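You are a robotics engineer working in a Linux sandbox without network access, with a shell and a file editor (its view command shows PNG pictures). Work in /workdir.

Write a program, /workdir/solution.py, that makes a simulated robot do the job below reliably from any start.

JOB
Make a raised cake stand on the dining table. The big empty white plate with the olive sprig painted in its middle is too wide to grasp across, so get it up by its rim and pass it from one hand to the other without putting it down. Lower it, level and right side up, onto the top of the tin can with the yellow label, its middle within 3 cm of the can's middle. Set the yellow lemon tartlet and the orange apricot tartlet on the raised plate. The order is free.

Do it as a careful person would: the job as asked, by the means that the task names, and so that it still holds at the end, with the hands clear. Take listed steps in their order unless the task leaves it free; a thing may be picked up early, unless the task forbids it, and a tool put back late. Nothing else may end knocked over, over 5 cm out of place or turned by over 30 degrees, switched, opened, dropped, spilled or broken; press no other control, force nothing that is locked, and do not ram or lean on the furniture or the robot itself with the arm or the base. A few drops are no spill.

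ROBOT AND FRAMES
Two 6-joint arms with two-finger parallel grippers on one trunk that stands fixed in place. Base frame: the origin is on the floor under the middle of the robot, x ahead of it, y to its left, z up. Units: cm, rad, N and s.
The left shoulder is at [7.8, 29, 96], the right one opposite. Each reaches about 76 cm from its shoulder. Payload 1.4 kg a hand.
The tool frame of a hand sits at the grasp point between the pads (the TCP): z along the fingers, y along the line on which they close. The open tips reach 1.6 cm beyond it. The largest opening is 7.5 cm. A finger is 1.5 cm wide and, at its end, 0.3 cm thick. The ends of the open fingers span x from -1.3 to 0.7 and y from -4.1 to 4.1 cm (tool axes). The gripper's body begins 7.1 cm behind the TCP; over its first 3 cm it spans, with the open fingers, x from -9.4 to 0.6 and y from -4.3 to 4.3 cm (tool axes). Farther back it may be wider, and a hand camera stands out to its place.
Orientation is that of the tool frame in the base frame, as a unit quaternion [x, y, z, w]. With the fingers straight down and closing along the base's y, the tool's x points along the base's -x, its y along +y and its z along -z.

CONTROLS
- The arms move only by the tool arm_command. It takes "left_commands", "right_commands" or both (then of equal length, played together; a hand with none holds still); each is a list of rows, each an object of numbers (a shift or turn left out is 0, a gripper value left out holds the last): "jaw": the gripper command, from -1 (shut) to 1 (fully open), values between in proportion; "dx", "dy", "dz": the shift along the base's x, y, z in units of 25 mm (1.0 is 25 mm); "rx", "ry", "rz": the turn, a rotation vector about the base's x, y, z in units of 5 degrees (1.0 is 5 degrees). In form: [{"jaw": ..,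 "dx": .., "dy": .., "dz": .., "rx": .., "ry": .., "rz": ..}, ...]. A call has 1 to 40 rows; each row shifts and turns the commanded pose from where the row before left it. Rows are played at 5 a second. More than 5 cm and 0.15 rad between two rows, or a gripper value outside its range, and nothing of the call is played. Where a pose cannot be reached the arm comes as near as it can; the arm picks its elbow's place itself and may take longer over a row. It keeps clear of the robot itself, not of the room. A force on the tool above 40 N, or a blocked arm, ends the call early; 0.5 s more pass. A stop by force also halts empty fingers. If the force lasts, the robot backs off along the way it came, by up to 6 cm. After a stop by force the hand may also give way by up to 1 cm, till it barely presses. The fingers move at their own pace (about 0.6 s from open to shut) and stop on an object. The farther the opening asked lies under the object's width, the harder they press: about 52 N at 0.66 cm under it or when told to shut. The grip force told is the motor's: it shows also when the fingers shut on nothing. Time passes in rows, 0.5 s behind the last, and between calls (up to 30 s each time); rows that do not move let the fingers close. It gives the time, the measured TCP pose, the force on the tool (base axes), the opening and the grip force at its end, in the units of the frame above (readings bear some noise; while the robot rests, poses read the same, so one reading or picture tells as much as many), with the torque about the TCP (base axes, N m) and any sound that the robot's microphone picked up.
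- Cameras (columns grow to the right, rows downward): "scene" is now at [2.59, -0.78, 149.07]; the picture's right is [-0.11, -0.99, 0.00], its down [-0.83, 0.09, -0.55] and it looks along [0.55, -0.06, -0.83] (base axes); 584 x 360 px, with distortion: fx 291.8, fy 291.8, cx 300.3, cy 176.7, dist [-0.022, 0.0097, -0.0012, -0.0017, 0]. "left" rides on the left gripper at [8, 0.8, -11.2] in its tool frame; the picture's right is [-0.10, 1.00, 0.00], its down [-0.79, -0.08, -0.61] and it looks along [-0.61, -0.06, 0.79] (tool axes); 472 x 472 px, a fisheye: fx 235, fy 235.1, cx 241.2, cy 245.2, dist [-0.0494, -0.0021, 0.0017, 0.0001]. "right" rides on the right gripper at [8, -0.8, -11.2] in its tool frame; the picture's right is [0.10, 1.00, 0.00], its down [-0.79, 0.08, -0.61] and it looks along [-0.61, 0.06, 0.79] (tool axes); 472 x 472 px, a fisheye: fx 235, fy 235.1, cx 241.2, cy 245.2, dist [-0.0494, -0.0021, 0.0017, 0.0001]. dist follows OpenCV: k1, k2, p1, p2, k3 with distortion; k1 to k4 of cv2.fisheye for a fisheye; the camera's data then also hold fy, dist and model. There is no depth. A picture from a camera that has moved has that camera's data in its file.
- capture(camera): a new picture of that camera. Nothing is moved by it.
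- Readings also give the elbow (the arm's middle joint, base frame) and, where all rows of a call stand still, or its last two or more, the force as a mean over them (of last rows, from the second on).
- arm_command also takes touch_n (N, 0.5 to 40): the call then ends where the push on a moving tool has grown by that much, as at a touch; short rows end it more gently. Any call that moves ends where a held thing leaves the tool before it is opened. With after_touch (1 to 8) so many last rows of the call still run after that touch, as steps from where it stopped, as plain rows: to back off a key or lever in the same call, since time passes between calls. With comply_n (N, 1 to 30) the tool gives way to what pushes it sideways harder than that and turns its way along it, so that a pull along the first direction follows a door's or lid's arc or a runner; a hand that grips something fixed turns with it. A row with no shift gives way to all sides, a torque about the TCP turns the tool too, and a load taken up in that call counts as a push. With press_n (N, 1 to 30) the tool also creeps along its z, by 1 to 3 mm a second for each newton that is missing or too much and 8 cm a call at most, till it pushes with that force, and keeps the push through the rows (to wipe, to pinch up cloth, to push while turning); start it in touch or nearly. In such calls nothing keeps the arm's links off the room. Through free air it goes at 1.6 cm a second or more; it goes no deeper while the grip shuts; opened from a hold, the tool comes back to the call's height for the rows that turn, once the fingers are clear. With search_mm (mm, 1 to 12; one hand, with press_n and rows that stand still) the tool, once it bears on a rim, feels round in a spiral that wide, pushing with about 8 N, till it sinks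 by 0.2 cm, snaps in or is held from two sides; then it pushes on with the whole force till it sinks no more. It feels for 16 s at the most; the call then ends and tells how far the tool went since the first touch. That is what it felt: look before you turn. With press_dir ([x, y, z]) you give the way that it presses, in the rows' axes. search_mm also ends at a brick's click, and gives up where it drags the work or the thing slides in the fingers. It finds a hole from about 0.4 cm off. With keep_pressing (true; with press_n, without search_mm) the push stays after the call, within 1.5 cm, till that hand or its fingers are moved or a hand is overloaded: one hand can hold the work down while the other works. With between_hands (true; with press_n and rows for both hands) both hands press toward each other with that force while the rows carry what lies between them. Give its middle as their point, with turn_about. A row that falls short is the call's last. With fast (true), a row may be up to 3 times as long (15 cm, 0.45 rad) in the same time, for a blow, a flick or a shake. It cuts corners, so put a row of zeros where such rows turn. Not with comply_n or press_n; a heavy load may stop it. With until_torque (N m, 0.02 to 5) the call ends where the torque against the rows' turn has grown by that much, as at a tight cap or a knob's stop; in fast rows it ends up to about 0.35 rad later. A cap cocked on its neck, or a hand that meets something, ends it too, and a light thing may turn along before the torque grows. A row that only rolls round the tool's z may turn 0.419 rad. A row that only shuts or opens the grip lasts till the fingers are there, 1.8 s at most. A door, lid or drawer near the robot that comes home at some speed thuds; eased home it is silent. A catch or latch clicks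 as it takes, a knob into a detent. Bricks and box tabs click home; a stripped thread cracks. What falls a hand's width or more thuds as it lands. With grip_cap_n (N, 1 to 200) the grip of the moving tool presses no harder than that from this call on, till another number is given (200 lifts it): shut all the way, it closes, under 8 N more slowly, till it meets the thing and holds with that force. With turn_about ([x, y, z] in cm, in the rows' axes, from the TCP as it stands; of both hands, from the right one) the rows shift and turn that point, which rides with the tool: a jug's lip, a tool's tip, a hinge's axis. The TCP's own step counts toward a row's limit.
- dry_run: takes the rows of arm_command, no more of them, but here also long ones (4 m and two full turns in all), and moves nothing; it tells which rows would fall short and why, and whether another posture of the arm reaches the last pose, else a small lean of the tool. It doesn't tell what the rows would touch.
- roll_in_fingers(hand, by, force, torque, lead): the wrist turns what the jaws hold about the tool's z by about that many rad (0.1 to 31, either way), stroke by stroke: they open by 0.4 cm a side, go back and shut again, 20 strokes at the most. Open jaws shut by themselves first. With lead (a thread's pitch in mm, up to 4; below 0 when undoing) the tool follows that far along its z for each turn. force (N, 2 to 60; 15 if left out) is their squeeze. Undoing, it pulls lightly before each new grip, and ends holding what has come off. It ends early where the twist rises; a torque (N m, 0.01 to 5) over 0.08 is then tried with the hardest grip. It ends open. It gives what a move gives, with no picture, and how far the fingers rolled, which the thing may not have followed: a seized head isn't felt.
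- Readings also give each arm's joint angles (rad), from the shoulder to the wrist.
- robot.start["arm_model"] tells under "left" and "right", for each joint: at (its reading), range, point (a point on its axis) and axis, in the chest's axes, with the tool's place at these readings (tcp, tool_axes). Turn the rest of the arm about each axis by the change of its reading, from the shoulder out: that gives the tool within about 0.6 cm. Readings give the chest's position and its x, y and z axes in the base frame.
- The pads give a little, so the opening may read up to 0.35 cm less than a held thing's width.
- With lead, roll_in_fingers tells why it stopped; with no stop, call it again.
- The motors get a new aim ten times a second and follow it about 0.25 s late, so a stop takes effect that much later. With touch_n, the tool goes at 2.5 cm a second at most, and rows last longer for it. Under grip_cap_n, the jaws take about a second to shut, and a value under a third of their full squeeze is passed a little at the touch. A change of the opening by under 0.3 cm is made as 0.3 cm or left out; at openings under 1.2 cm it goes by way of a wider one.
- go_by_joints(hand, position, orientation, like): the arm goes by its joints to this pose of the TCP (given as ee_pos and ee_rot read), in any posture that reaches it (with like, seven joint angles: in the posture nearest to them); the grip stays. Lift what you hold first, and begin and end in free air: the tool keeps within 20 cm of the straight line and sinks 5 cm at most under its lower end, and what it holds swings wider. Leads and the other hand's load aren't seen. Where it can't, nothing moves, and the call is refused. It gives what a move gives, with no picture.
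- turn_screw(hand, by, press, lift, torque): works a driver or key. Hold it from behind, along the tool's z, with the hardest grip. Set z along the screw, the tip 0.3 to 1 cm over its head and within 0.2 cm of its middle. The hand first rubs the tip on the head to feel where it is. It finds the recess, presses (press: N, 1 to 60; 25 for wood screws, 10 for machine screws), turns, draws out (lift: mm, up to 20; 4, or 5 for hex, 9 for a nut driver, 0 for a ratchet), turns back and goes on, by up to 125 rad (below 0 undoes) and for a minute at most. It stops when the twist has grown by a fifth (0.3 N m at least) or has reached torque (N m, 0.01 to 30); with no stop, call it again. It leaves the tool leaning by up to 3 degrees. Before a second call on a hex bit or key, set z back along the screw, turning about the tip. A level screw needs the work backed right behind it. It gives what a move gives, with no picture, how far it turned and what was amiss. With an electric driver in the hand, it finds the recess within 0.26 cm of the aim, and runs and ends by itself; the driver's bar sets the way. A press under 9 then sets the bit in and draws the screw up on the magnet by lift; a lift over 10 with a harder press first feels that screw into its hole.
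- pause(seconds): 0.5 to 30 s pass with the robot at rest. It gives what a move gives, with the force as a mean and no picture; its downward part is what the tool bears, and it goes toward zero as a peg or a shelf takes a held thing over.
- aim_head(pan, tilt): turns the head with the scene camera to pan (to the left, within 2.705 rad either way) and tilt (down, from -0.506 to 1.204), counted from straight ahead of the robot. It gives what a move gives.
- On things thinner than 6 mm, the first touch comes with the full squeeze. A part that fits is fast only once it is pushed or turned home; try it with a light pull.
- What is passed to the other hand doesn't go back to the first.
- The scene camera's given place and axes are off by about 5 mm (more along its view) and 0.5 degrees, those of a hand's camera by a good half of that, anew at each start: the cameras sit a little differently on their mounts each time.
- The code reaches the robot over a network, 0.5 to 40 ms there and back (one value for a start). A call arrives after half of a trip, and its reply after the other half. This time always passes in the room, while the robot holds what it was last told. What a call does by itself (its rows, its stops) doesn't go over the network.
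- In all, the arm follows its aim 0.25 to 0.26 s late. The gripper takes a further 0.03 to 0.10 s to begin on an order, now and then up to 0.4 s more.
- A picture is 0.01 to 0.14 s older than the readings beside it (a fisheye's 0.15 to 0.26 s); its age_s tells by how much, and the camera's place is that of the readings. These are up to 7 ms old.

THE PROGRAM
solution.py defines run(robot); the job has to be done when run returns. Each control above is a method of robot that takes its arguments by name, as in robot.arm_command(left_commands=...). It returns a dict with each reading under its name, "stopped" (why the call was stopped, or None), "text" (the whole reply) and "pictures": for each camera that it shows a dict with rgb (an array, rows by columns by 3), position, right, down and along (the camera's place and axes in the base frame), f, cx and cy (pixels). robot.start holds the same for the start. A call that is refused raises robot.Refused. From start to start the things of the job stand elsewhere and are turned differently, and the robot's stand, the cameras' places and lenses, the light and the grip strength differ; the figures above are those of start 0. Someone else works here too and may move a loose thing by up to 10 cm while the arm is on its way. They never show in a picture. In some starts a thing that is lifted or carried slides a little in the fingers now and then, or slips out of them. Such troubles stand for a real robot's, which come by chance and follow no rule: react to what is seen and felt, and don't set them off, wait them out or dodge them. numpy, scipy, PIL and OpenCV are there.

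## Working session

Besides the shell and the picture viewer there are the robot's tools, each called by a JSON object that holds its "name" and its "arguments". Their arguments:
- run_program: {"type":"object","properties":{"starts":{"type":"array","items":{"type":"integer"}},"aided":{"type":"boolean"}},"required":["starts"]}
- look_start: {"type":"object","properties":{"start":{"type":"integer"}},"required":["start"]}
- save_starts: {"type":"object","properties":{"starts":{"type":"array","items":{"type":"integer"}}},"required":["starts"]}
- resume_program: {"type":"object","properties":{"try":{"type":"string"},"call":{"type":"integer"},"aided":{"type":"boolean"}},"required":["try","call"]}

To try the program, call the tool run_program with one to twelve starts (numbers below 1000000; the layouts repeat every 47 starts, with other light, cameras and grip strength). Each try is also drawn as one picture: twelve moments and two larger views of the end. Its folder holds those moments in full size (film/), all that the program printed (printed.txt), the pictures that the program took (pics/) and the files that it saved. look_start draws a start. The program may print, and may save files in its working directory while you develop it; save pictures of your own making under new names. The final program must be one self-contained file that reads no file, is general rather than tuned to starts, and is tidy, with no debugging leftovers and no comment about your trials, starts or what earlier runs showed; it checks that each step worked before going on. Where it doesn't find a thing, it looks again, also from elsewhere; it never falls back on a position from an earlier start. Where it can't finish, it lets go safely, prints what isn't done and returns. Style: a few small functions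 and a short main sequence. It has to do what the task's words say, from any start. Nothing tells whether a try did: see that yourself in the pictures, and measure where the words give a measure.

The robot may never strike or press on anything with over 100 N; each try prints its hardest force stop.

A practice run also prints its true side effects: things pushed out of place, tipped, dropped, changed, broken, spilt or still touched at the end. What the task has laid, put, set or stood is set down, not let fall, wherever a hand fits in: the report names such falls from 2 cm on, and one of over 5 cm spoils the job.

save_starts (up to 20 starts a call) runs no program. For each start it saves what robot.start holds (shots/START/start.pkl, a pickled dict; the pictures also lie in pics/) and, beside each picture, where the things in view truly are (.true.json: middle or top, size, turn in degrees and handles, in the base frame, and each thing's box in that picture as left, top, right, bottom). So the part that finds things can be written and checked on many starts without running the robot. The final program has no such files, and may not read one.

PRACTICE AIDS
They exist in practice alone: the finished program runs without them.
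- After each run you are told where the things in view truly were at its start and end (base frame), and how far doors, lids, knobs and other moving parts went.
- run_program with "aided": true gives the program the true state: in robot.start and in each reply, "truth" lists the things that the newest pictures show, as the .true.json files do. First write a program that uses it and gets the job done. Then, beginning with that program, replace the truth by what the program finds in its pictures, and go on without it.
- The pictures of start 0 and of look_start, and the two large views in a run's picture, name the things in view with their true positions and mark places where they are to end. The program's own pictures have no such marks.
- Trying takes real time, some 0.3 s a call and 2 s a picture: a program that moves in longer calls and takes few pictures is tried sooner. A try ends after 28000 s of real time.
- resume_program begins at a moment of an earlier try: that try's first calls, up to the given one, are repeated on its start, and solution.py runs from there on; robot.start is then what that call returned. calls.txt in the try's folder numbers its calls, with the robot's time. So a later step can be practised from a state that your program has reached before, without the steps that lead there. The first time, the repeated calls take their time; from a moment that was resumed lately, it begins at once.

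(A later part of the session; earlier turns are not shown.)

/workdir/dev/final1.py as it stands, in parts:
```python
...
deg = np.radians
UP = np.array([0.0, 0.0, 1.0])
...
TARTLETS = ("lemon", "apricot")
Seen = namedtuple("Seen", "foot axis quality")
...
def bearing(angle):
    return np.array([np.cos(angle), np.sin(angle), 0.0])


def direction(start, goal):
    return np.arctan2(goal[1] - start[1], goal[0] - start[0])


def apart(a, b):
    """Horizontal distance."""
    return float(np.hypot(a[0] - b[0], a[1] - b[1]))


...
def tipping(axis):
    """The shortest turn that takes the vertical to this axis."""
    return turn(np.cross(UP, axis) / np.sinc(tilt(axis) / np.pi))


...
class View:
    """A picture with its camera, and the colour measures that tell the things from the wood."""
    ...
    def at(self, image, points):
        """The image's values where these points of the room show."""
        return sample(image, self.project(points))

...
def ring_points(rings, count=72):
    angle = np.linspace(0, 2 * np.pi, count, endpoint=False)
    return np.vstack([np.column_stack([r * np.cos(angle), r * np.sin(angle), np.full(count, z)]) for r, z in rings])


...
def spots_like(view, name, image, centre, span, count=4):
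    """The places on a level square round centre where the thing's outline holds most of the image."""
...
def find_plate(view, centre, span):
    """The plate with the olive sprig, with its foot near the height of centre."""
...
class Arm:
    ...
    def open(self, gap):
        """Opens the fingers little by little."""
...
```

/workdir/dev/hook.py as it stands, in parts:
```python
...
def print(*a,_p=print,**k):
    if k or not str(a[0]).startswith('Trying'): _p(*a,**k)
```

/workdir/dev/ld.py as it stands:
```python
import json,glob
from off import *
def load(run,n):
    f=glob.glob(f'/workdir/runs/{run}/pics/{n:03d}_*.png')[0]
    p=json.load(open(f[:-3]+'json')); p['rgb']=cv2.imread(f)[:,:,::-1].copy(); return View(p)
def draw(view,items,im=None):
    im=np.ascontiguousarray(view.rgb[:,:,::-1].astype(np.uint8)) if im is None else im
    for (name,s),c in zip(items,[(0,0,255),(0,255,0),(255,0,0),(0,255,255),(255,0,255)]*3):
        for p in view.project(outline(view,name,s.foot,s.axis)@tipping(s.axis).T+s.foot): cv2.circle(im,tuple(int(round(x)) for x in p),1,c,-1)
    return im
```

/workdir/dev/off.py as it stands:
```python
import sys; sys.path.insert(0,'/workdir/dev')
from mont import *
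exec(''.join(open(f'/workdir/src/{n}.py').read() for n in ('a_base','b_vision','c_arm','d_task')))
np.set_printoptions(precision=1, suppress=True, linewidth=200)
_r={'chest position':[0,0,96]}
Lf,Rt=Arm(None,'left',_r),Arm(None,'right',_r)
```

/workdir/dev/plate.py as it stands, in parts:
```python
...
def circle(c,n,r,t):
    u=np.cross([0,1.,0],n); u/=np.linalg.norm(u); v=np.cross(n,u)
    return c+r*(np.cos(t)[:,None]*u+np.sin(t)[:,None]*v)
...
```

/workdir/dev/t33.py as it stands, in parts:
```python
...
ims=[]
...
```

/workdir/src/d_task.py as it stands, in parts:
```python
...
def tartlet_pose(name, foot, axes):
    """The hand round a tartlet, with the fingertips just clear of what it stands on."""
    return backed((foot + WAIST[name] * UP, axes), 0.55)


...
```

View /workdir/dev/v.png

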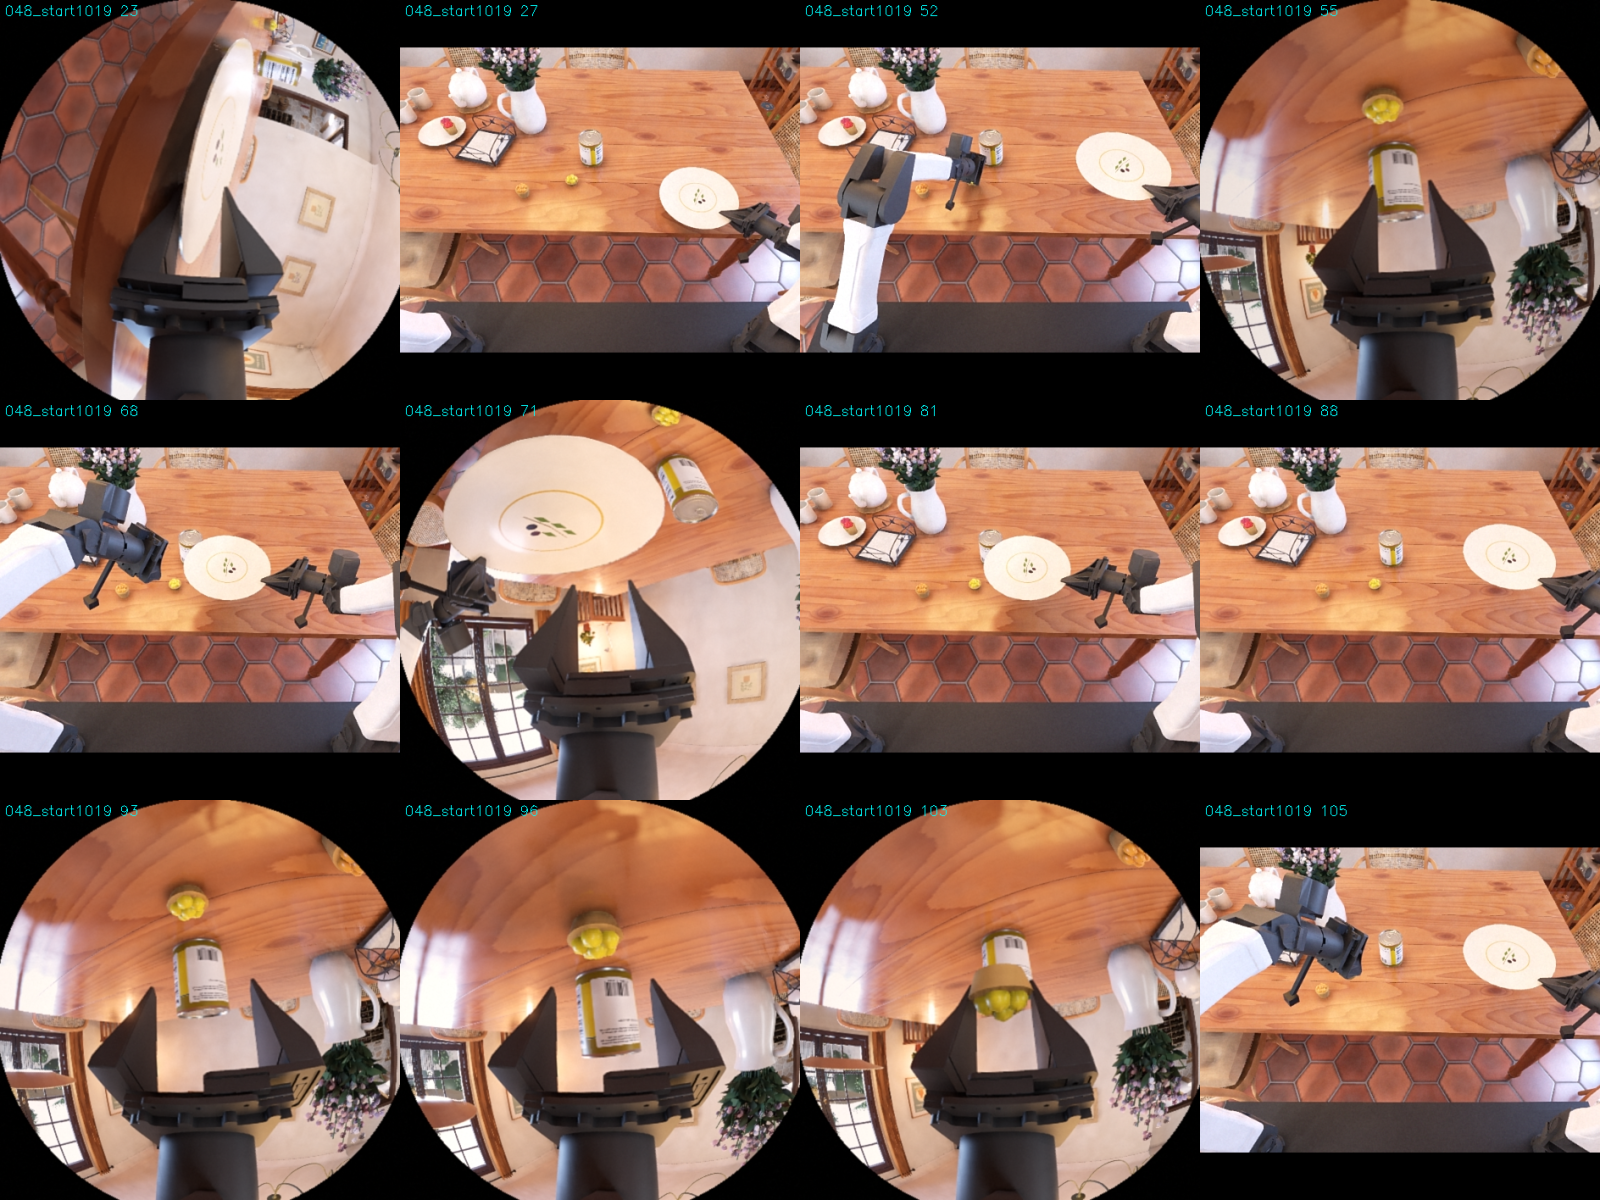

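```bash
cd /workdir && cat > dev/t43.py <<'E'
from ld import *
R=sys.argv[1]; ims=[]
for s in map(int,sys.argv[2].split(',')):
    v=load(R,s); p=max(filter(None,[find_plate(v,np.array([52,-20,z]),25) for z in (82,88,93,98)]),key=lambda s:s.quality)
    t=np.linspace(20,-20,400); P=np.stack([*np.meshgrid(t,t,indexing='ij'),np.full((400,400),1.6)],-1)@tipping(p.axis).T+p.foot
    im=np.ascontiguousarray(v.at(v.rgb,P)[:,:,::-1].astype(np.uint8))
    for r in (8,10): cv2.circle(im,(200,200),r*10,(255,0,0),1)
    cv2.putText(im,f'{s} {p.foot} {np.degrees(p.axis[:2])}',(5,18),0,0.55,(0,0,0),1); ims.append(im)
ims+=[0*ims[0]]*(-len(ims)%4)
cv2.imwrite('dev/v.png',np.vstack([np.hstack(ims[i:i+4]) for i in range(0,len(ims),4)]))
E
python3 dev/t43.py 048_start1019 27,31,59,68,88,105,133,152
```

```text
(no output)
```

View /workdir/dev/v.png

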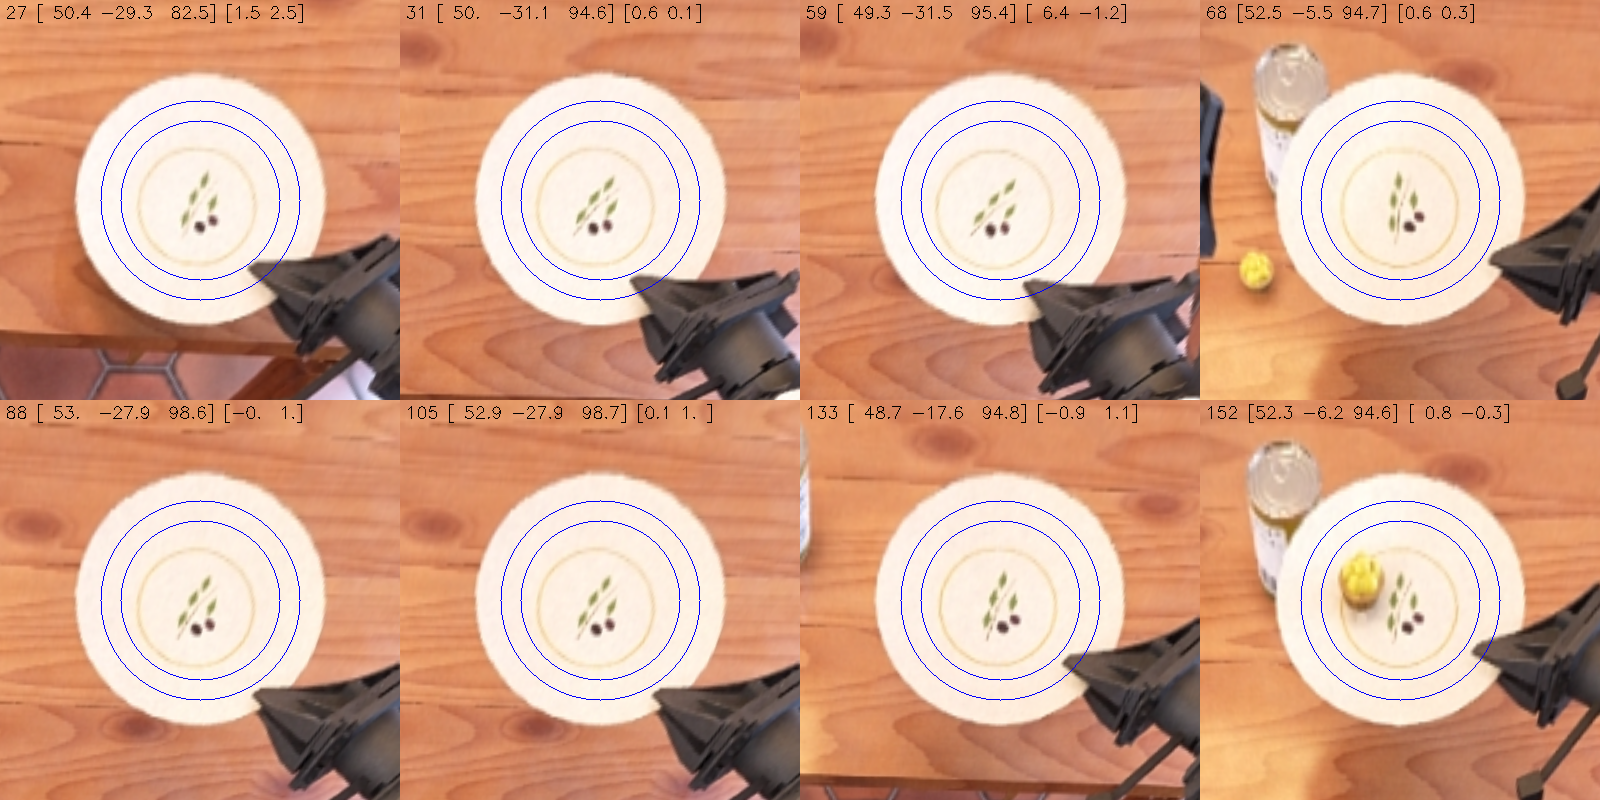

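```bash
cd /workdir && cat > dev/t44.py <<'E'
from ld import *
from multiprocessing import Pool
cv2.setNumThreads(1)
def tip(v,p,pos):
    rs=np.arange(7,12.3,0.1); a=direction(p.foot,pos)+np.linspace(-0.45,0.45,40)
    P=np.array([[r*bearing(x)+1.4*UP for x in a] for r in rs])@tipping(p.axis).T+p.foot
    L=v.at(v.light,P); dark=L.min(1)<0.6*np.percentile(L,80)
    k=len(rs)
    while k>0 and dark[k-1]: k-=1
    return rs[min(k,len(rs)-1)]
def one(d):
    try: S=pickle.load(open(d+'/shots.pkl','rb'))
    except Exception: return None
    o=[]
    for i,s in enumerate(S):
        f=[f for f in s.get('fits',[]) if f[0]=='plate']
        if s['cam']=='scene' and f and f[0][1][2]>0.35:
            p=Seen(*f[0][1]); st=s['state']
            for h in ('left','right'):
                if 0.1<st[h+'_finger_gap']<1 and st[h+'_grip_force']>10:
                    o.append((i,h[0],tip(View(s['pic']),p,st[h+'_ee_pos']),apart(p.foot,st[h+'_ee_pos']),st[h+'_finger_gap']))
    return d.split('/')[-1],o
if __name__=='__main__':
    R=[r for r in Pool(2).map(one,sorted(glob.glob('runs/023_*')+glob.glob('runs/024_*')+glob.glob('runs/030_*')+glob.glob('runs/04[467]_*'))) if r]
    pickle.dump(R,open('/tmp/tips.pkl','wb'))
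    for n,o in R:
        out=n
        for h in 'rl':
            a=np.array([x[2:] for x in o if x[1]==h])
            if len(a): out+=f' | {h} tip {a[0,0]:.1f} {a[1%len(a),0]:.1f} {np.median(a[:,0]):.1f} max {a[:,0].max():.1f} end {a[-1,0]:.1f} tcp {a[0,1]:.1f} {a[:,1].min():.1f}-{a[:,1].max():.1f} gap {a[0,2]} {a[-1,2]}'
        print(out)
E
python3 dev/t44.py
```

```text
023_start0 | r tip 8.5 8.6 8.5 max 8.6 end 8.5 tcp 9.8 9.5-9.8 gap 0.32 0.32 | l tip 7.6 7.7 7.8 max 7.9 end 7.8 tcp 9.2 9.2-9.3 gap 0.36 0.36
023_start19 | r tip 8.3 8.4 8.5 max 8.6 end 8.4 tcp 8.6 8.6-10.6 gap 0.33 0.33 | l tip 8.5 8.5 8.6 max 8.6 end 8.6 tcp 10.6 10.6-10.7 gap 0.39 0.39
023_start3 | r tip 8.5 8.6 8.6 max 8.6 end 8.5 tcp 7.3 7.0-7.7 gap 0.34 0.34 | l tip 8.6 8.5 9.4 max 9.5 end 9.4 tcp 9.9 9.9-10.7 gap 0.33 0.33
023_start4 | r tip 7.6 7.7 7.7 max 7.8 end 7.7 tcp 9.1 9.0-10.0 gap 0.36 0.36 | l tip 8.0 8.0 8.2 max 8.3 end 8.3 tcp 9.1 9.0-9.1 gap 0.34 0.34
023_start6 | r tip 9.3 9.4 9.6 max 9.7 end 9.6 tcp 10.7 10.7-11.2 gap 0.4 0.37 | l tip 7.0 7.0 7.1 max 7.6 end 7.5 tcp 8.9 8.8-9.7 gap 0.87 0.34
023_start8 | r tip 8.9 8.9 9.0 max 9.1 end 9.0 tcp 9.0 8.6-9.3 gap 0.32 0.32 | l tip 8.8 8.8 9.0 max 9.0 end 9.0 tcp 9.9 9.8-9.9 gap 0.35 0.36
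024_start12 | r tip 7.9 8.4 8.7 max 8.8 end 8.7 tcp 10.0 10.0-10.8 gap 0.34 0.31 | l tip 8.5 8.4 9.0 max 9.2 end 9.1 tcp 9.8 9.5-9.9 gap 0.41 0.41
024_start24 | r tip 8.5 8.6 8.5 max 8.6 end 8.3 tcp 12.4 11.7-12.4 gap 0.34 0.34 | l tip 8.3 8.3 8.8 max 8.9 end 8.8 tcp 9.2 9.1-9.4 gap 0.34 0.34
024_start28 | r tip 8.1 8.3 8.1 max 8.3 end 8.1 tcp 10.4 9.8-10.4 gap 0.35 0.35 | l tip 8.1 8.1 8.7 max 8.9 end 8.7 tcp 9.1 8.6-9.1 gap 0.35 0.35
024_start33 | r tip 8.8 8.8 8.7 max 8.9 end 8.6 tcp 10.4 9.8-10.6 gap 0.41 0.41 | l tip 8.1 8.2 8.5 max 8.5 end 8.5 tcp 8.1 7.9-8.1 gap 0.35 0.35
024_start45 | r tip 9.4 9.4 9.5 max 9.5 end 9.4 tcp 9.5 9.5-9.8 gap 0.32 0.31 | l tip 7.0 7.0 7.1 max 7.2 end 7.1 tcp 8.0 6.6-8.0 gap 0.92 0.88
030_start56 | r tip 8.9 9.0 9.0 max 9.4 end 9.3 tcp 9.0 8.5-9.6 gap 0.36 0.32 | l tip 8.6 8.6 8.7 max 8.8 end 8.7 tcp 8.9 8.7-9.0 gap 0.36 0.36
030_start58 | r tip 8.5 8.6 8.5 max 8.6 end 8.5 tcp 9.1 8.9-9.1 gap 0.34 0.34 | l tip 8.1 8.1 8.5 max 8.6 end 8.5 tcp 9.6 8.9-9.6 gap 0.41 0.41
030_start61 | r tip 8.5 8.6 8.8 max 8.9 end 8.9 tcp 9.9 9.5-10.3 gap 0.34 0.32 | l tip 8.3 8.3 9.2 max 9.3 end 9.2 tcp 10.1 10.1-11.3 gap 0.33 0.32
030_start63 | r tip 8.7 8.8 8.6 max 8.8 end 8.6 tcp 9.6 9.4-9.6 gap 0.35 0.35 | l tip 8.0 8.1 8.2 max 9.6 end 9.4 tcp 9.0 8.9-10.5 gap 0.35 0.3
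030_start64 | r tip 8.3 8.5 8.4 max 8.6 end 8.3 tcp 10.8 10.3-10.8 gap 0.32 0.32 | l tip 8.3 8.3 8.6 max 8.9 end 8.7 tcp 9.4 9.3-9.9 gap 0.4 0.4
030_start76 | r tip 8.3 8.3 8.3 max 8.4 end 8.3 tcp 9.5 9.1-9.5 gap 0.33 0.33 | l tip 8.2 8.3 8.3 max 8.4 end 8.3 tcp 9.7 9.6-10.2 gap 0.39 0.39
030_start78 | r tip 8.4 8.4 8.6 max 9.8 end 9.8 tcp 9.6 8.7-10.2 gap 0.32 0.32 | l tip 9.3 9.4 9.4 max 9.5 end 9.4 tcp 11.7 11.6-11.7 gap 0.35 0.35
030_start80 | r tip 8.8 8.8 8.8 max 8.8 end 8.7 tcp 9.8 9.0-10.1 gap 0.36 0.36 | l tip 8.3 8.4 8.6 max 8.9 end 8.8 tcp 9.3 9.1-9.3 gap 0.4 0.4
030_start82 | r tip 8.1 8.2 8.2 max 8.3 end 8.2 tcp 9.2 9.0-9.2 gap 0.36 0.36 | l tip 8.1 8.2 8.2 max 8.2 end 8.1 tcp 8.4 8.4-8.5 gap 0.34 0.34
030_start87 | r tip 8.7 9.2 9.2 max 9.3 end 9.2 tcp 10.5 10.3-11.1 gap 0.34 0.31 | l tip 8.7 8.7 9.5 max 9.6 end 9.6 tcp 10.3 9.6-10.3 gap 0.34 0.31
030_start88 | r tip 8.1 8.4 8.2 max 8.4 end 8.2 tcp 10.3 9.6-10.9 gap 0.34 0.34 | l tip 7.9 8.0 8.6 max 8.7 end 8.6 tcp 9.4 9.3-9.9 gap 0.34 0.33
044_start103 | r tip 8.7 8.8 8.8 max 8.9 end 8.8 tcp 9.4 8.9-9.4 gap 0.36 0.34 | l tip 8.4 8.4 8.4 max 8.5 end 8.4 tcp 8.6 8.4-8.7 gap 0.34 0.34
044_start108 | r tip 9.0 9.4 9.2 max 9.4 end 9.1 tcp 10.4 10.2-10.8 gap 0.36 0.34 | l tip 8.2 8.2 8.5 max 8.6 end 8.6 tcp 8.7 8.7-9.2 gap 0.34 0.34
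044_start110 | r tip 8.8 8.8 8.8 max 8.9 end 8.8 tcp 9.2 8.9-9.3 gap 0.4 0.4 | l tip 9.0 9.0 9.0 max 9.1 end 9.1 tcp 9.9 9.8-9.9 gap 0.32 0.32
044_start115 | r tip 8.8 8.7 8.6 max 8.8 end 8.6 tcp 11.9 11.1-11.9 gap 0.34 0.34 | l tip 8.8 8.8 9.0 max 9.1 end 9.0 tcp 9.5 9.2-9.5 gap 0.32 0.34
044_start56 | r tip 8.6 8.9 8.8 max 9.0 end 8.7 tcp 8.7 8.4-8.9 gap 0.4 0.32 | l tip 8.5 8.5 8.5 max 8.6 end 8.5 tcp 8.8 8.4-8.8 gap 0.36 0.36
044_start96 | r tip 8.8 8.9 8.8 max 8.9 end 8.8 tcp 11.1 10.2-11.1 gap 0.4 0.4 | l tip 8.4 8.4 8.5 max 8.5 end 8.5 tcp 8.9 8.7-8.9 gap 0.32 0.32
044_start99 | r tip 8.9 8.9 8.9 max 9.0 end 8.9 tcp 9.8 9.3-10.0 gap 0.4 0.36 | l tip 8.2 8.3 8.3 max 8.4 end 8.3 tcp 9.0 9.0-9.5 gap 0.32 0.32
046_start110 | r tip 10.0 10.1 10.0 max 10.1 end 10.0 tcp 10.5 10.3-10.7 gap 0.4 0.4 | l tip 8.8 8.9 9.0 max 9.1 end 8.9 tcp 9.8 9.5-9.8 gap 0.32 0.32
046_start111 | r tip 8.6 8.7 8.6 max 8.7 end 8.6 tcp 9.7 9.2-9.9 gap 0.32 0.32 | l tip 7.9 7.9 8.3 max 8.6 end 8.3 tcp 9.0 8.8-9.4 gap 0.34 0.34
046_start119 | r tip 8.2 8.3 8.2 max 8.4 end 8.2 tcp 9.6 9.1-9.6 gap 0.34 0.34 | l tip 8.6 8.6 8.6 max 8.7 end 8.5 tcp 9.6 9.4-9.7 gap 0.34 0.32
046_start60 | r tip 8.5 8.6 8.8 max 9.0 end 8.8 tcp 10.3 9.9-10.6 gap 0.34 0.31 | l tip 8.5 8.5 8.2 max 8.7 end 8.1 tcp 9.9 9.2-10.6 gap 0.34 0.34
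047_start110 | r tip 8.8 8.9 9.4 max 9.5 end 9.4 tcp 9.3 9.0-10.1 gap 0.4 0.4
047_start111 | r tip 8.6 8.7 8.6 max 8.8 end 8.5 tcp 9.7 9.2-9.8 gap 0.32 0.32 | l tip 8.0 7.9 7.9 max 8.0 end 7.9 tcp 9.1 9.0-9.1 gap 0.38 0.36
047_start119 | r tip 8.3 8.4 8.3 max 8.4 end 8.3 tcp 9.7 9.2-9.7 gap 0.32 0.34
```

```bash
cd /workdir && cat > dev/t45.py <<'E'
from t44 import *
R=dict(pickle.load(open('/tmp/tips.pkl','rb')))
for n in ('030_start78','030_start63','047_start110','030_start56','024_start12'):
    print(n,' '.join(f'{i}{h}{t:.1f}' for i,h,t,_,_ in R[n]))
for s in (37,52,59,61,63,65,67):
    v=load('048_start1019',s); p=max(filter(None,[find_plate(v,np.array([52,-20,z]),25) for z in (93,98)]),key=lambda s:s.quality)
    print(s,p.foot,np.degrees(p.axis[:2]),min(tip(v,p,p.foot+bearing(deg(a))) for a in (-160,-140,-120)))
E
python3 dev/t45.py; grep -n "PIC" runs/030_start78/log.txt | sed -n 15,45p | cut -c1-70
```

```text
030_start78 6r8.4 7r8.4 8r8.4 9r8.4 10r8.4 11r8.4 14r8.4 15r8.5 16r8.5 19r8.6 20r8.6 21r8.6 22r8.6 23r8.6 24r9.2 25r9.2 26r9.2 27r9.2 30r9.2 31r9.7 32r9.8 35r9.8 36r9.8 40l9.3 40r9.8 41l9.4 41r9.8 42l9.4 43l9.4 44l9.5 45l9.4 46l9.4
030_start63 6r8.7 7r8.8 8r8.8 9r8.8 10r8.8 13r8.8 14r8.7 15r8.6 16r8.6 19r8.6 20r8.6 21r8.6 22r8.6 25r8.6 28r8.6 29r8.6 33l8.0 33r8.6 34l8.1 34r8.6 35l8.1 36l8.1 37l8.2 38l8.2 39l8.2 40l8.2 43l8.2 44l8.2 45l8.2 46l8.2 47l8.1 48l8.7 49l8.7 50l8.6 52l8.6 53l9.0 54l9.0 55l9.6 56l9.5 57l9.5 58l9.5 59l9.5 60l9.4
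047_start110 6r8.8 7r8.9 8r8.9 9r8.9 10r8.9 11r8.9 12r9.1 15r9.0 17r9.1 18r9.5 19r9.4 22r9.4 23r9.4 24r9.4 25r9.4 26r9.4 27r9.5 28r9.5 31r9.5 33r9.5 34r9.4 37r9.4 38r9.4 39r9.4 40r9.4 41r9.4 42r9.4 43r9.4 44r9.4 45r9.4 46r9.4 47r9.4 48r9.4 49r9.4 50r9.4 51r9.4 52r9.4 53r9.4 54r9.4 55r9.4 56r9.4 57r9.4 58r9.4 59r9.4 60r9.4 61r9.4 62r9.4 63r9.4
030_start56 6r8.9 7r9.0 8r9.0 9r9.0 10r9.0 11r9.0 14r9.0 15r8.9 16r8.9 17r9.0 20r9.0 21r9.0 22r9.0 23r9.0 24r9.0 25r9.3 26r9.4 27r9.4 30r9.4 31r9.3 32r9.3 33r9.4 36r9.3 37r9.4 41l8.6 41r9.3 42l8.6 42r9.3 43l8.7 44l8.7 45l8.8 46l8.8 47l8.7
024_start12 6r7.9 7r8.4 8r8.5 9r8.5 10r8.5 11r8.5 14r8.5 15r8.7 16r8.7 17r8.7 20r8.7 21r8.7 22r8.7 23r8.7 24r8.7 25r8.7 26r8.8 29r8.8 30r8.7 31r8.7 34r8.7 35r8.7 39l8.5 39r8.7 40l8.4 40r8.7 41l8.4 42l9.2 43l9.1 44l9.2 45l9.2 46l8.9 47l9.0 48l9.1
37 [ 49.8 -31.1  98.4] [0.6 0.7] 8.499999999999995
52 [ 49.8 -31.1  98.4] [0.6 0.7] 8.499999999999995
59 [ 49.3 -31.5  95.4] [ 6.4 -1.2] 8.599999999999994
61 [ 51.2 -19.3  93.7] [ 1.8 -0.5] 8.999999999999993
63 [53.3 -6.1 95.5] [ 0.2 -3. ] 9.79999999999999
65 [51.8 -5.  94.1] [ 1.1 -1.2] 10.299999999999988
67 [52.5 -5.5 94.7] [0.6 0.3] 10.899999999999986
66:#43 carry:612<place_tartlet:791 PIC14 scene [lem [ 41.9  13.9 101.7
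69:#45 carry:621<place_tartlet:791 PIC15 scene [din [42.6 -2.3 93.6] 1
72:#47 carry:621<place_tartlet:791 PIC16 scene [din [51.7 -5.3 93.5] 1
74:#48 place_tartlet:792<serve:808 PIC17 scene
78:#51 place_tartlet:795<serve:808 PIC18 left [lem [ 51.4   0.3 101.8]
87:#58 serve:804 PIC19 scene [lem [53.3 -1.5 94.4] 1]
90:#59 serve:804 PIC20 scene
93:#60 tartlets_on_table:741<spot_tartlet:749 PIC21 scene
101:#61 carry:612<spot_tartlet:751 PIC22 scene
104:#63 carry:621<spot_tartlet:751 PIC23 scene [din [ 53.  -17.   92.9
107:#65 carry:621<spot_tartlet:751 PIC24 scene [din [ 53.8 -27.5  93.2
110:#67 carry:621<spot_tartlet:751 PIC25 scene [din [ 53.1 -27.3  93.9
112:#68 tartlets_on_table:741<spot_tartlet:752 PIC26 scene [lem [ 56.1
117:#69 pick_tartlet:768<serve:807 PIC27 scene
122:#73 pick_tartlet:773<serve:807 PIC28 left
127:#76 pick_tartlet:773<serve:807 PIC29 left
134:#81 carry:612<place_tartlet:791 PIC30 scene [apr [ 41.7  13.2 100.
137:#83 carry:621<place_tartlet:791 PIC31 scene [din [ 52.3 -15.7  93.
140:#85 carry:621<place_tartlet:791 PIC32 scene [din [52.1 -5.  93.8] 
142:#86 place_tartlet:792<serve:808 PIC33 scene
146:#89 place_tartlet:795<serve:808 PIC34 left [apr [ 46.   -3.8 101.9
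156:#97 serve:804 PIC35 scene [din [52.1 -5.1 93.6] 1] [lem [53.8 -1.2
159:#98 carry:612<hand_over:694 PIC36 scene
162:#100 take_rim:658<hand_over:694 PIC37 left
167:#103 take_rim:658<hand_over:694 PIC38 left
171:#105 take_rim:660<hand_over:694 PIC39 left
179:#111 hand_over:695 PIC40 scene [din [52.2 -5.1 93.6] 2] [lem [53.9
182:#113 hand_over:699 PIC41 scene [din [52.3 -5.2 93.5] 2] [lem [54. 
189:#119 carry:612<lower_onto_can:714 PIC42 scene [din [52.3 -5.2 93.4
192:#121 carry:621<lower_onto_can:714 PIC43 scene [din [ 56.6 -15.2  9
195:#123 carry:621<lower_onto_can:714 PIC44 scene [din [ 55.7 -15.4  9
```

```bash
cd /workdir; cat dev/t33.py; cat > dev/t46.py <<'E'
from ld import *
# all left-hand pictures: score of a tartlet between the fingers
from multiprocessing import Pool
cv2.setNumThreads(1)
CAM=np.column_stack([[-0.10,1.00,0.00],[-0.79,-0.08,-0.61],[-0.61,-0.06,0.79]]); CAM=Rotation.from_matrix(CAM).as_matrix()
def one(f):
    run=f.split('/')[1]; n=int(f.split('/')[-1][:3]); v=load(run,n)
    ax=v.axes@CAM.T; pos=v.place-ax@[8,0.8,-11.2]
    if ax[2,2]>-0.45 or n==0: return None
    o=[]
    for name in TARTLETS:
        foot=pos-tartlet_pose(name,np.zeros(3),ax)[0]
        sp,sc=spots_like(v,name,v.yellow,foot,1.6)[0]
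        o+=[sc]
    y=v.yellow[215:250,225:260]
    return run,n,o,np.percentile(y,[10,50]),v.rgb[160:300,170:310,::-1].astype(np.uint8)
if __name__=='__main__':
    R=[r for r in Pool(2).map(one,sorted(glob.glob('runs/048_*/pics/*left.png'))) if r]
    R.sort(key=lambda r:-max(r[2])); ims=[]
    for r in R:
        if max(r[2])>0.03:
            im=np.ascontiguousarray(r[4]); cv2.putText(im,f'{r[2][0]:.2f} {r[2][1]:.2f}',(2,12),0,0.45,(255,0,0),1); cv2.putText(im,f'{r[3][0]:.2f} {r[3][1]:.2f}',(22,135),0,0.45,(0,0,255),1); ims.append(im)
    ims+=[0*ims[0]]*(-len(ims)%11); print(len(R),len(ims))
    cv2.imwrite('dev/v.png',np.vstack([np.hstack(ims[i:i+11]) for i in range(0,len(ims),11)]))
E
python3 dev/t46.py
```

```text
from off import *
ims=[]
for d in sorted(glob.glob('/workdir/runs/044_*')):
    try: S=pickle.load(open(d+'/shots.pkl','rb'))
    except Exception: continue
    K=[s for s in S if 'place_tartlet:797' in s['tag']]
    for s in K:
        name='apricot' if s is K[-1] else 'lemon'; v=View(s['pic']); st=s['state']
        p=np.array(st['left_ee_pos']); R=Rotation.from_quat(st['left_ee_rot']).as_matrix(); foot=p+0.55*R[:,2]-WAIST[name]*UP
        e=fit(v,name,foot,reach=15); f=find_tartlet(v,name,foot,1.6); im=s['pic']['rgb'].copy()
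        for q in v.project(outline(v,name,foot,UP,30)+foot): cv2.circle(im,tuple(map(int,np.round(q))),1,(255,0,0),-1)
        sc=spots_like(v,name,v.yellow,foot,1.6,1)[0][1]
        print(d[-8:],name,f'{e.quality:.2f}',e.foot-foot,bool(f),np.round(v.fruit_colour(foot),2).tolist(),f'{sc:.2f}')
        ims.append(im[150:330,150:330])
ims+=[0*ims[0]]*(-len(ims)%8)
cv2.imwrite('v.png',np.vstack([np.hstack(ims[i:i+8]) for i in range(0,len(ims),8)])[...,::-1])
134 121
```

View /workdir/dev/v.png

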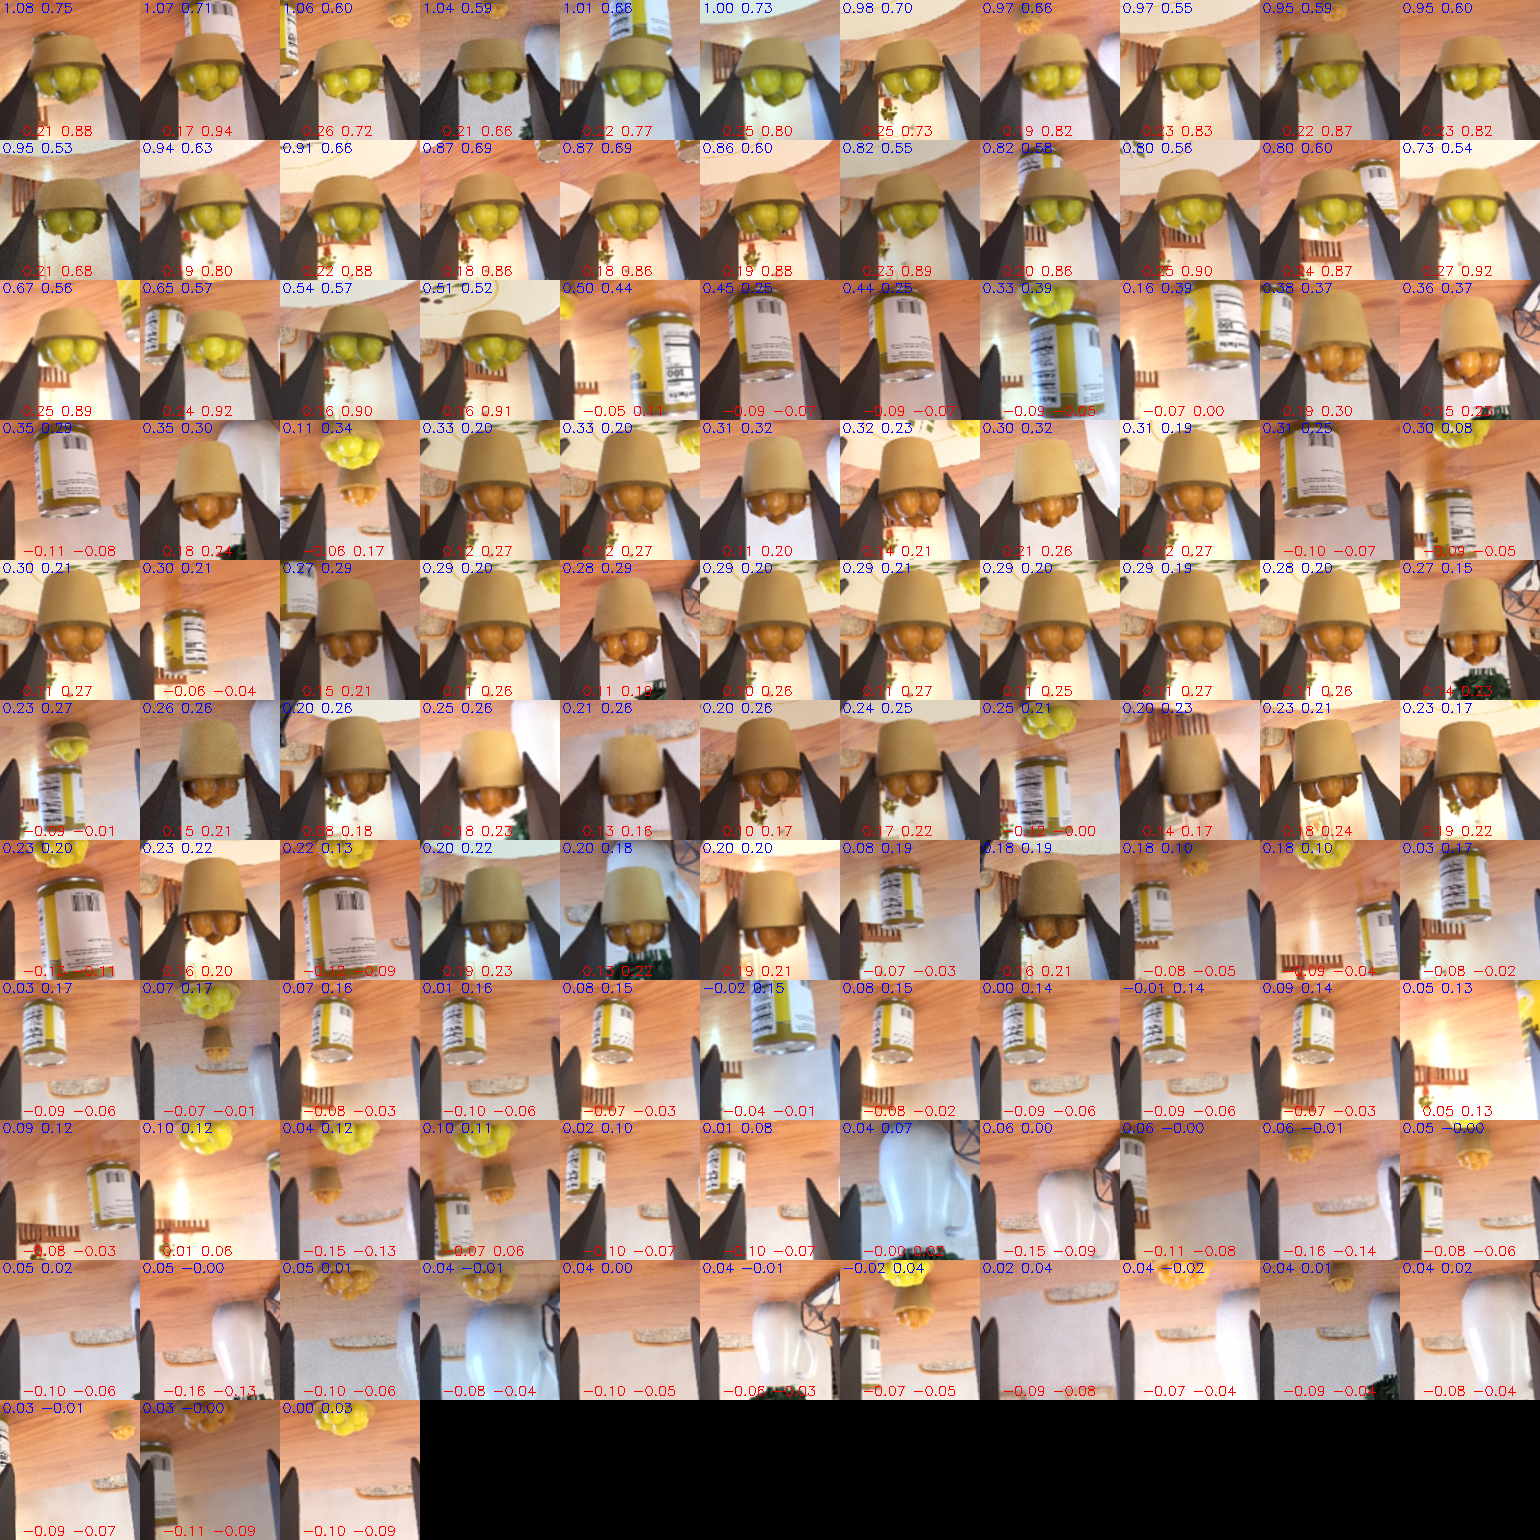

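```bash
cd /workdir && cat > dev/t47.py <<'E'
from t46 import *
def one(f):
    run=f.split('/')[1]; n=int(f.split('/')[-1][:3]); v=load(run,n)
    ax=v.axes@CAM.T; pos=v.place-ax@[8,0.8,-11.2]
    if ax[2,2]>-0.45 or n==0: return None
    y=v.at(v.yellow,ring_points(product((0.4,1.0),(-0.8,0,0.5)),12)+pos+0.55*ax[:,2])
    return np.percentile(v.yellow[215:250,225:260],10)>0.07,np.percentile(y,20),np.percentile(y,20)-np.median(v.yellow),np.percentile(y,35)-np.median(v.yellow)
if __name__=='__main__':
    R=np.array([r for r in Pool(2).map(one,sorted(glob.glob('runs/048_*/pics/*left.png')+glob.glob('runs/044_*/pics/*left.png'))) if r])
    for k in (1,2,3): print(np.sort(R[R[:,0]>0,k])[:6].round(2).tolist(),np.sort(R[R[:,0]==0,k])[-6:].round(2).tolist())
E
python3 dev/t47.py
```

```text
[0.15000000596046448, 0.15000000596046448, 0.15000000596046448, 0.1599999964237213, 0.1599999964237213, 0.17000000178813934] [-0.019999999552965164, 0.0, 0.0, 0.03999999910593033, 0.03999999910593033, 0.10000000149011612]
[0.18000000715255737, 0.1899999976158142, 0.20000000298023224, 0.20000000298023224, 0.20000000298023224, 0.20000000298023224] [0.019999999552965164, 0.029999999329447746, 0.029999999329447746, 0.07999999821186066, 0.07999999821186066, 0.11999999731779099]
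[0.20999999344348907, 0.20999999344348907, 0.20999999344348907, 0.20999999344348907, 0.2199999988079071, 0.2199999988079071] [0.03999999910593033, 0.09000000357627869, 0.10999999940395355, 0.11999999731779099, 0.15000000596046448, 0.1599999964237213]
```

```bash
cd /workdir && for d in runs/023_* runs/024_* runs/030_* runs/044_* runs/046_* runs/047_*; do grep -E "^#[0-9]+ pick_tartlet.* l .* g[34]\.[0-9]+ " $d/log.txt 2>/dev/null | head -1 | grep -oE "g[34]\.[0-9]+ [0-9]+N"; done | sort | tr '\n' ';'
```

```text
g4.24 3N;g4.24 3N;g4.25 3N;g4.27 4N;g4.28 5N;g4.28 5N;g4.28 5N;g4.29 4N;g4.29 5N;g4.29 5N;g4.29 5N;g4.29 6N;g4.29 6N;g4.29 6N;g4.29 6N;g4.29 6N;g4.29 6N;g4.3 5N;g4.3 5N;g4.3 6N;g4.31 5N;g4.32 5N;g4.32 5N;g4.32 5N;g4.32 6N;g4.32 6N;g4.32 6N;g4.32 6N;g4.32 6N;g4.33 7N;g4.34 7N;g4.35 7N;g4.36 6N;g4.36 6N;g4.36 6N;g4.37 6N;g4.37 6N;g4.52 1N;g4.52 2N;g4.54 2N;g4.54 2N;
```

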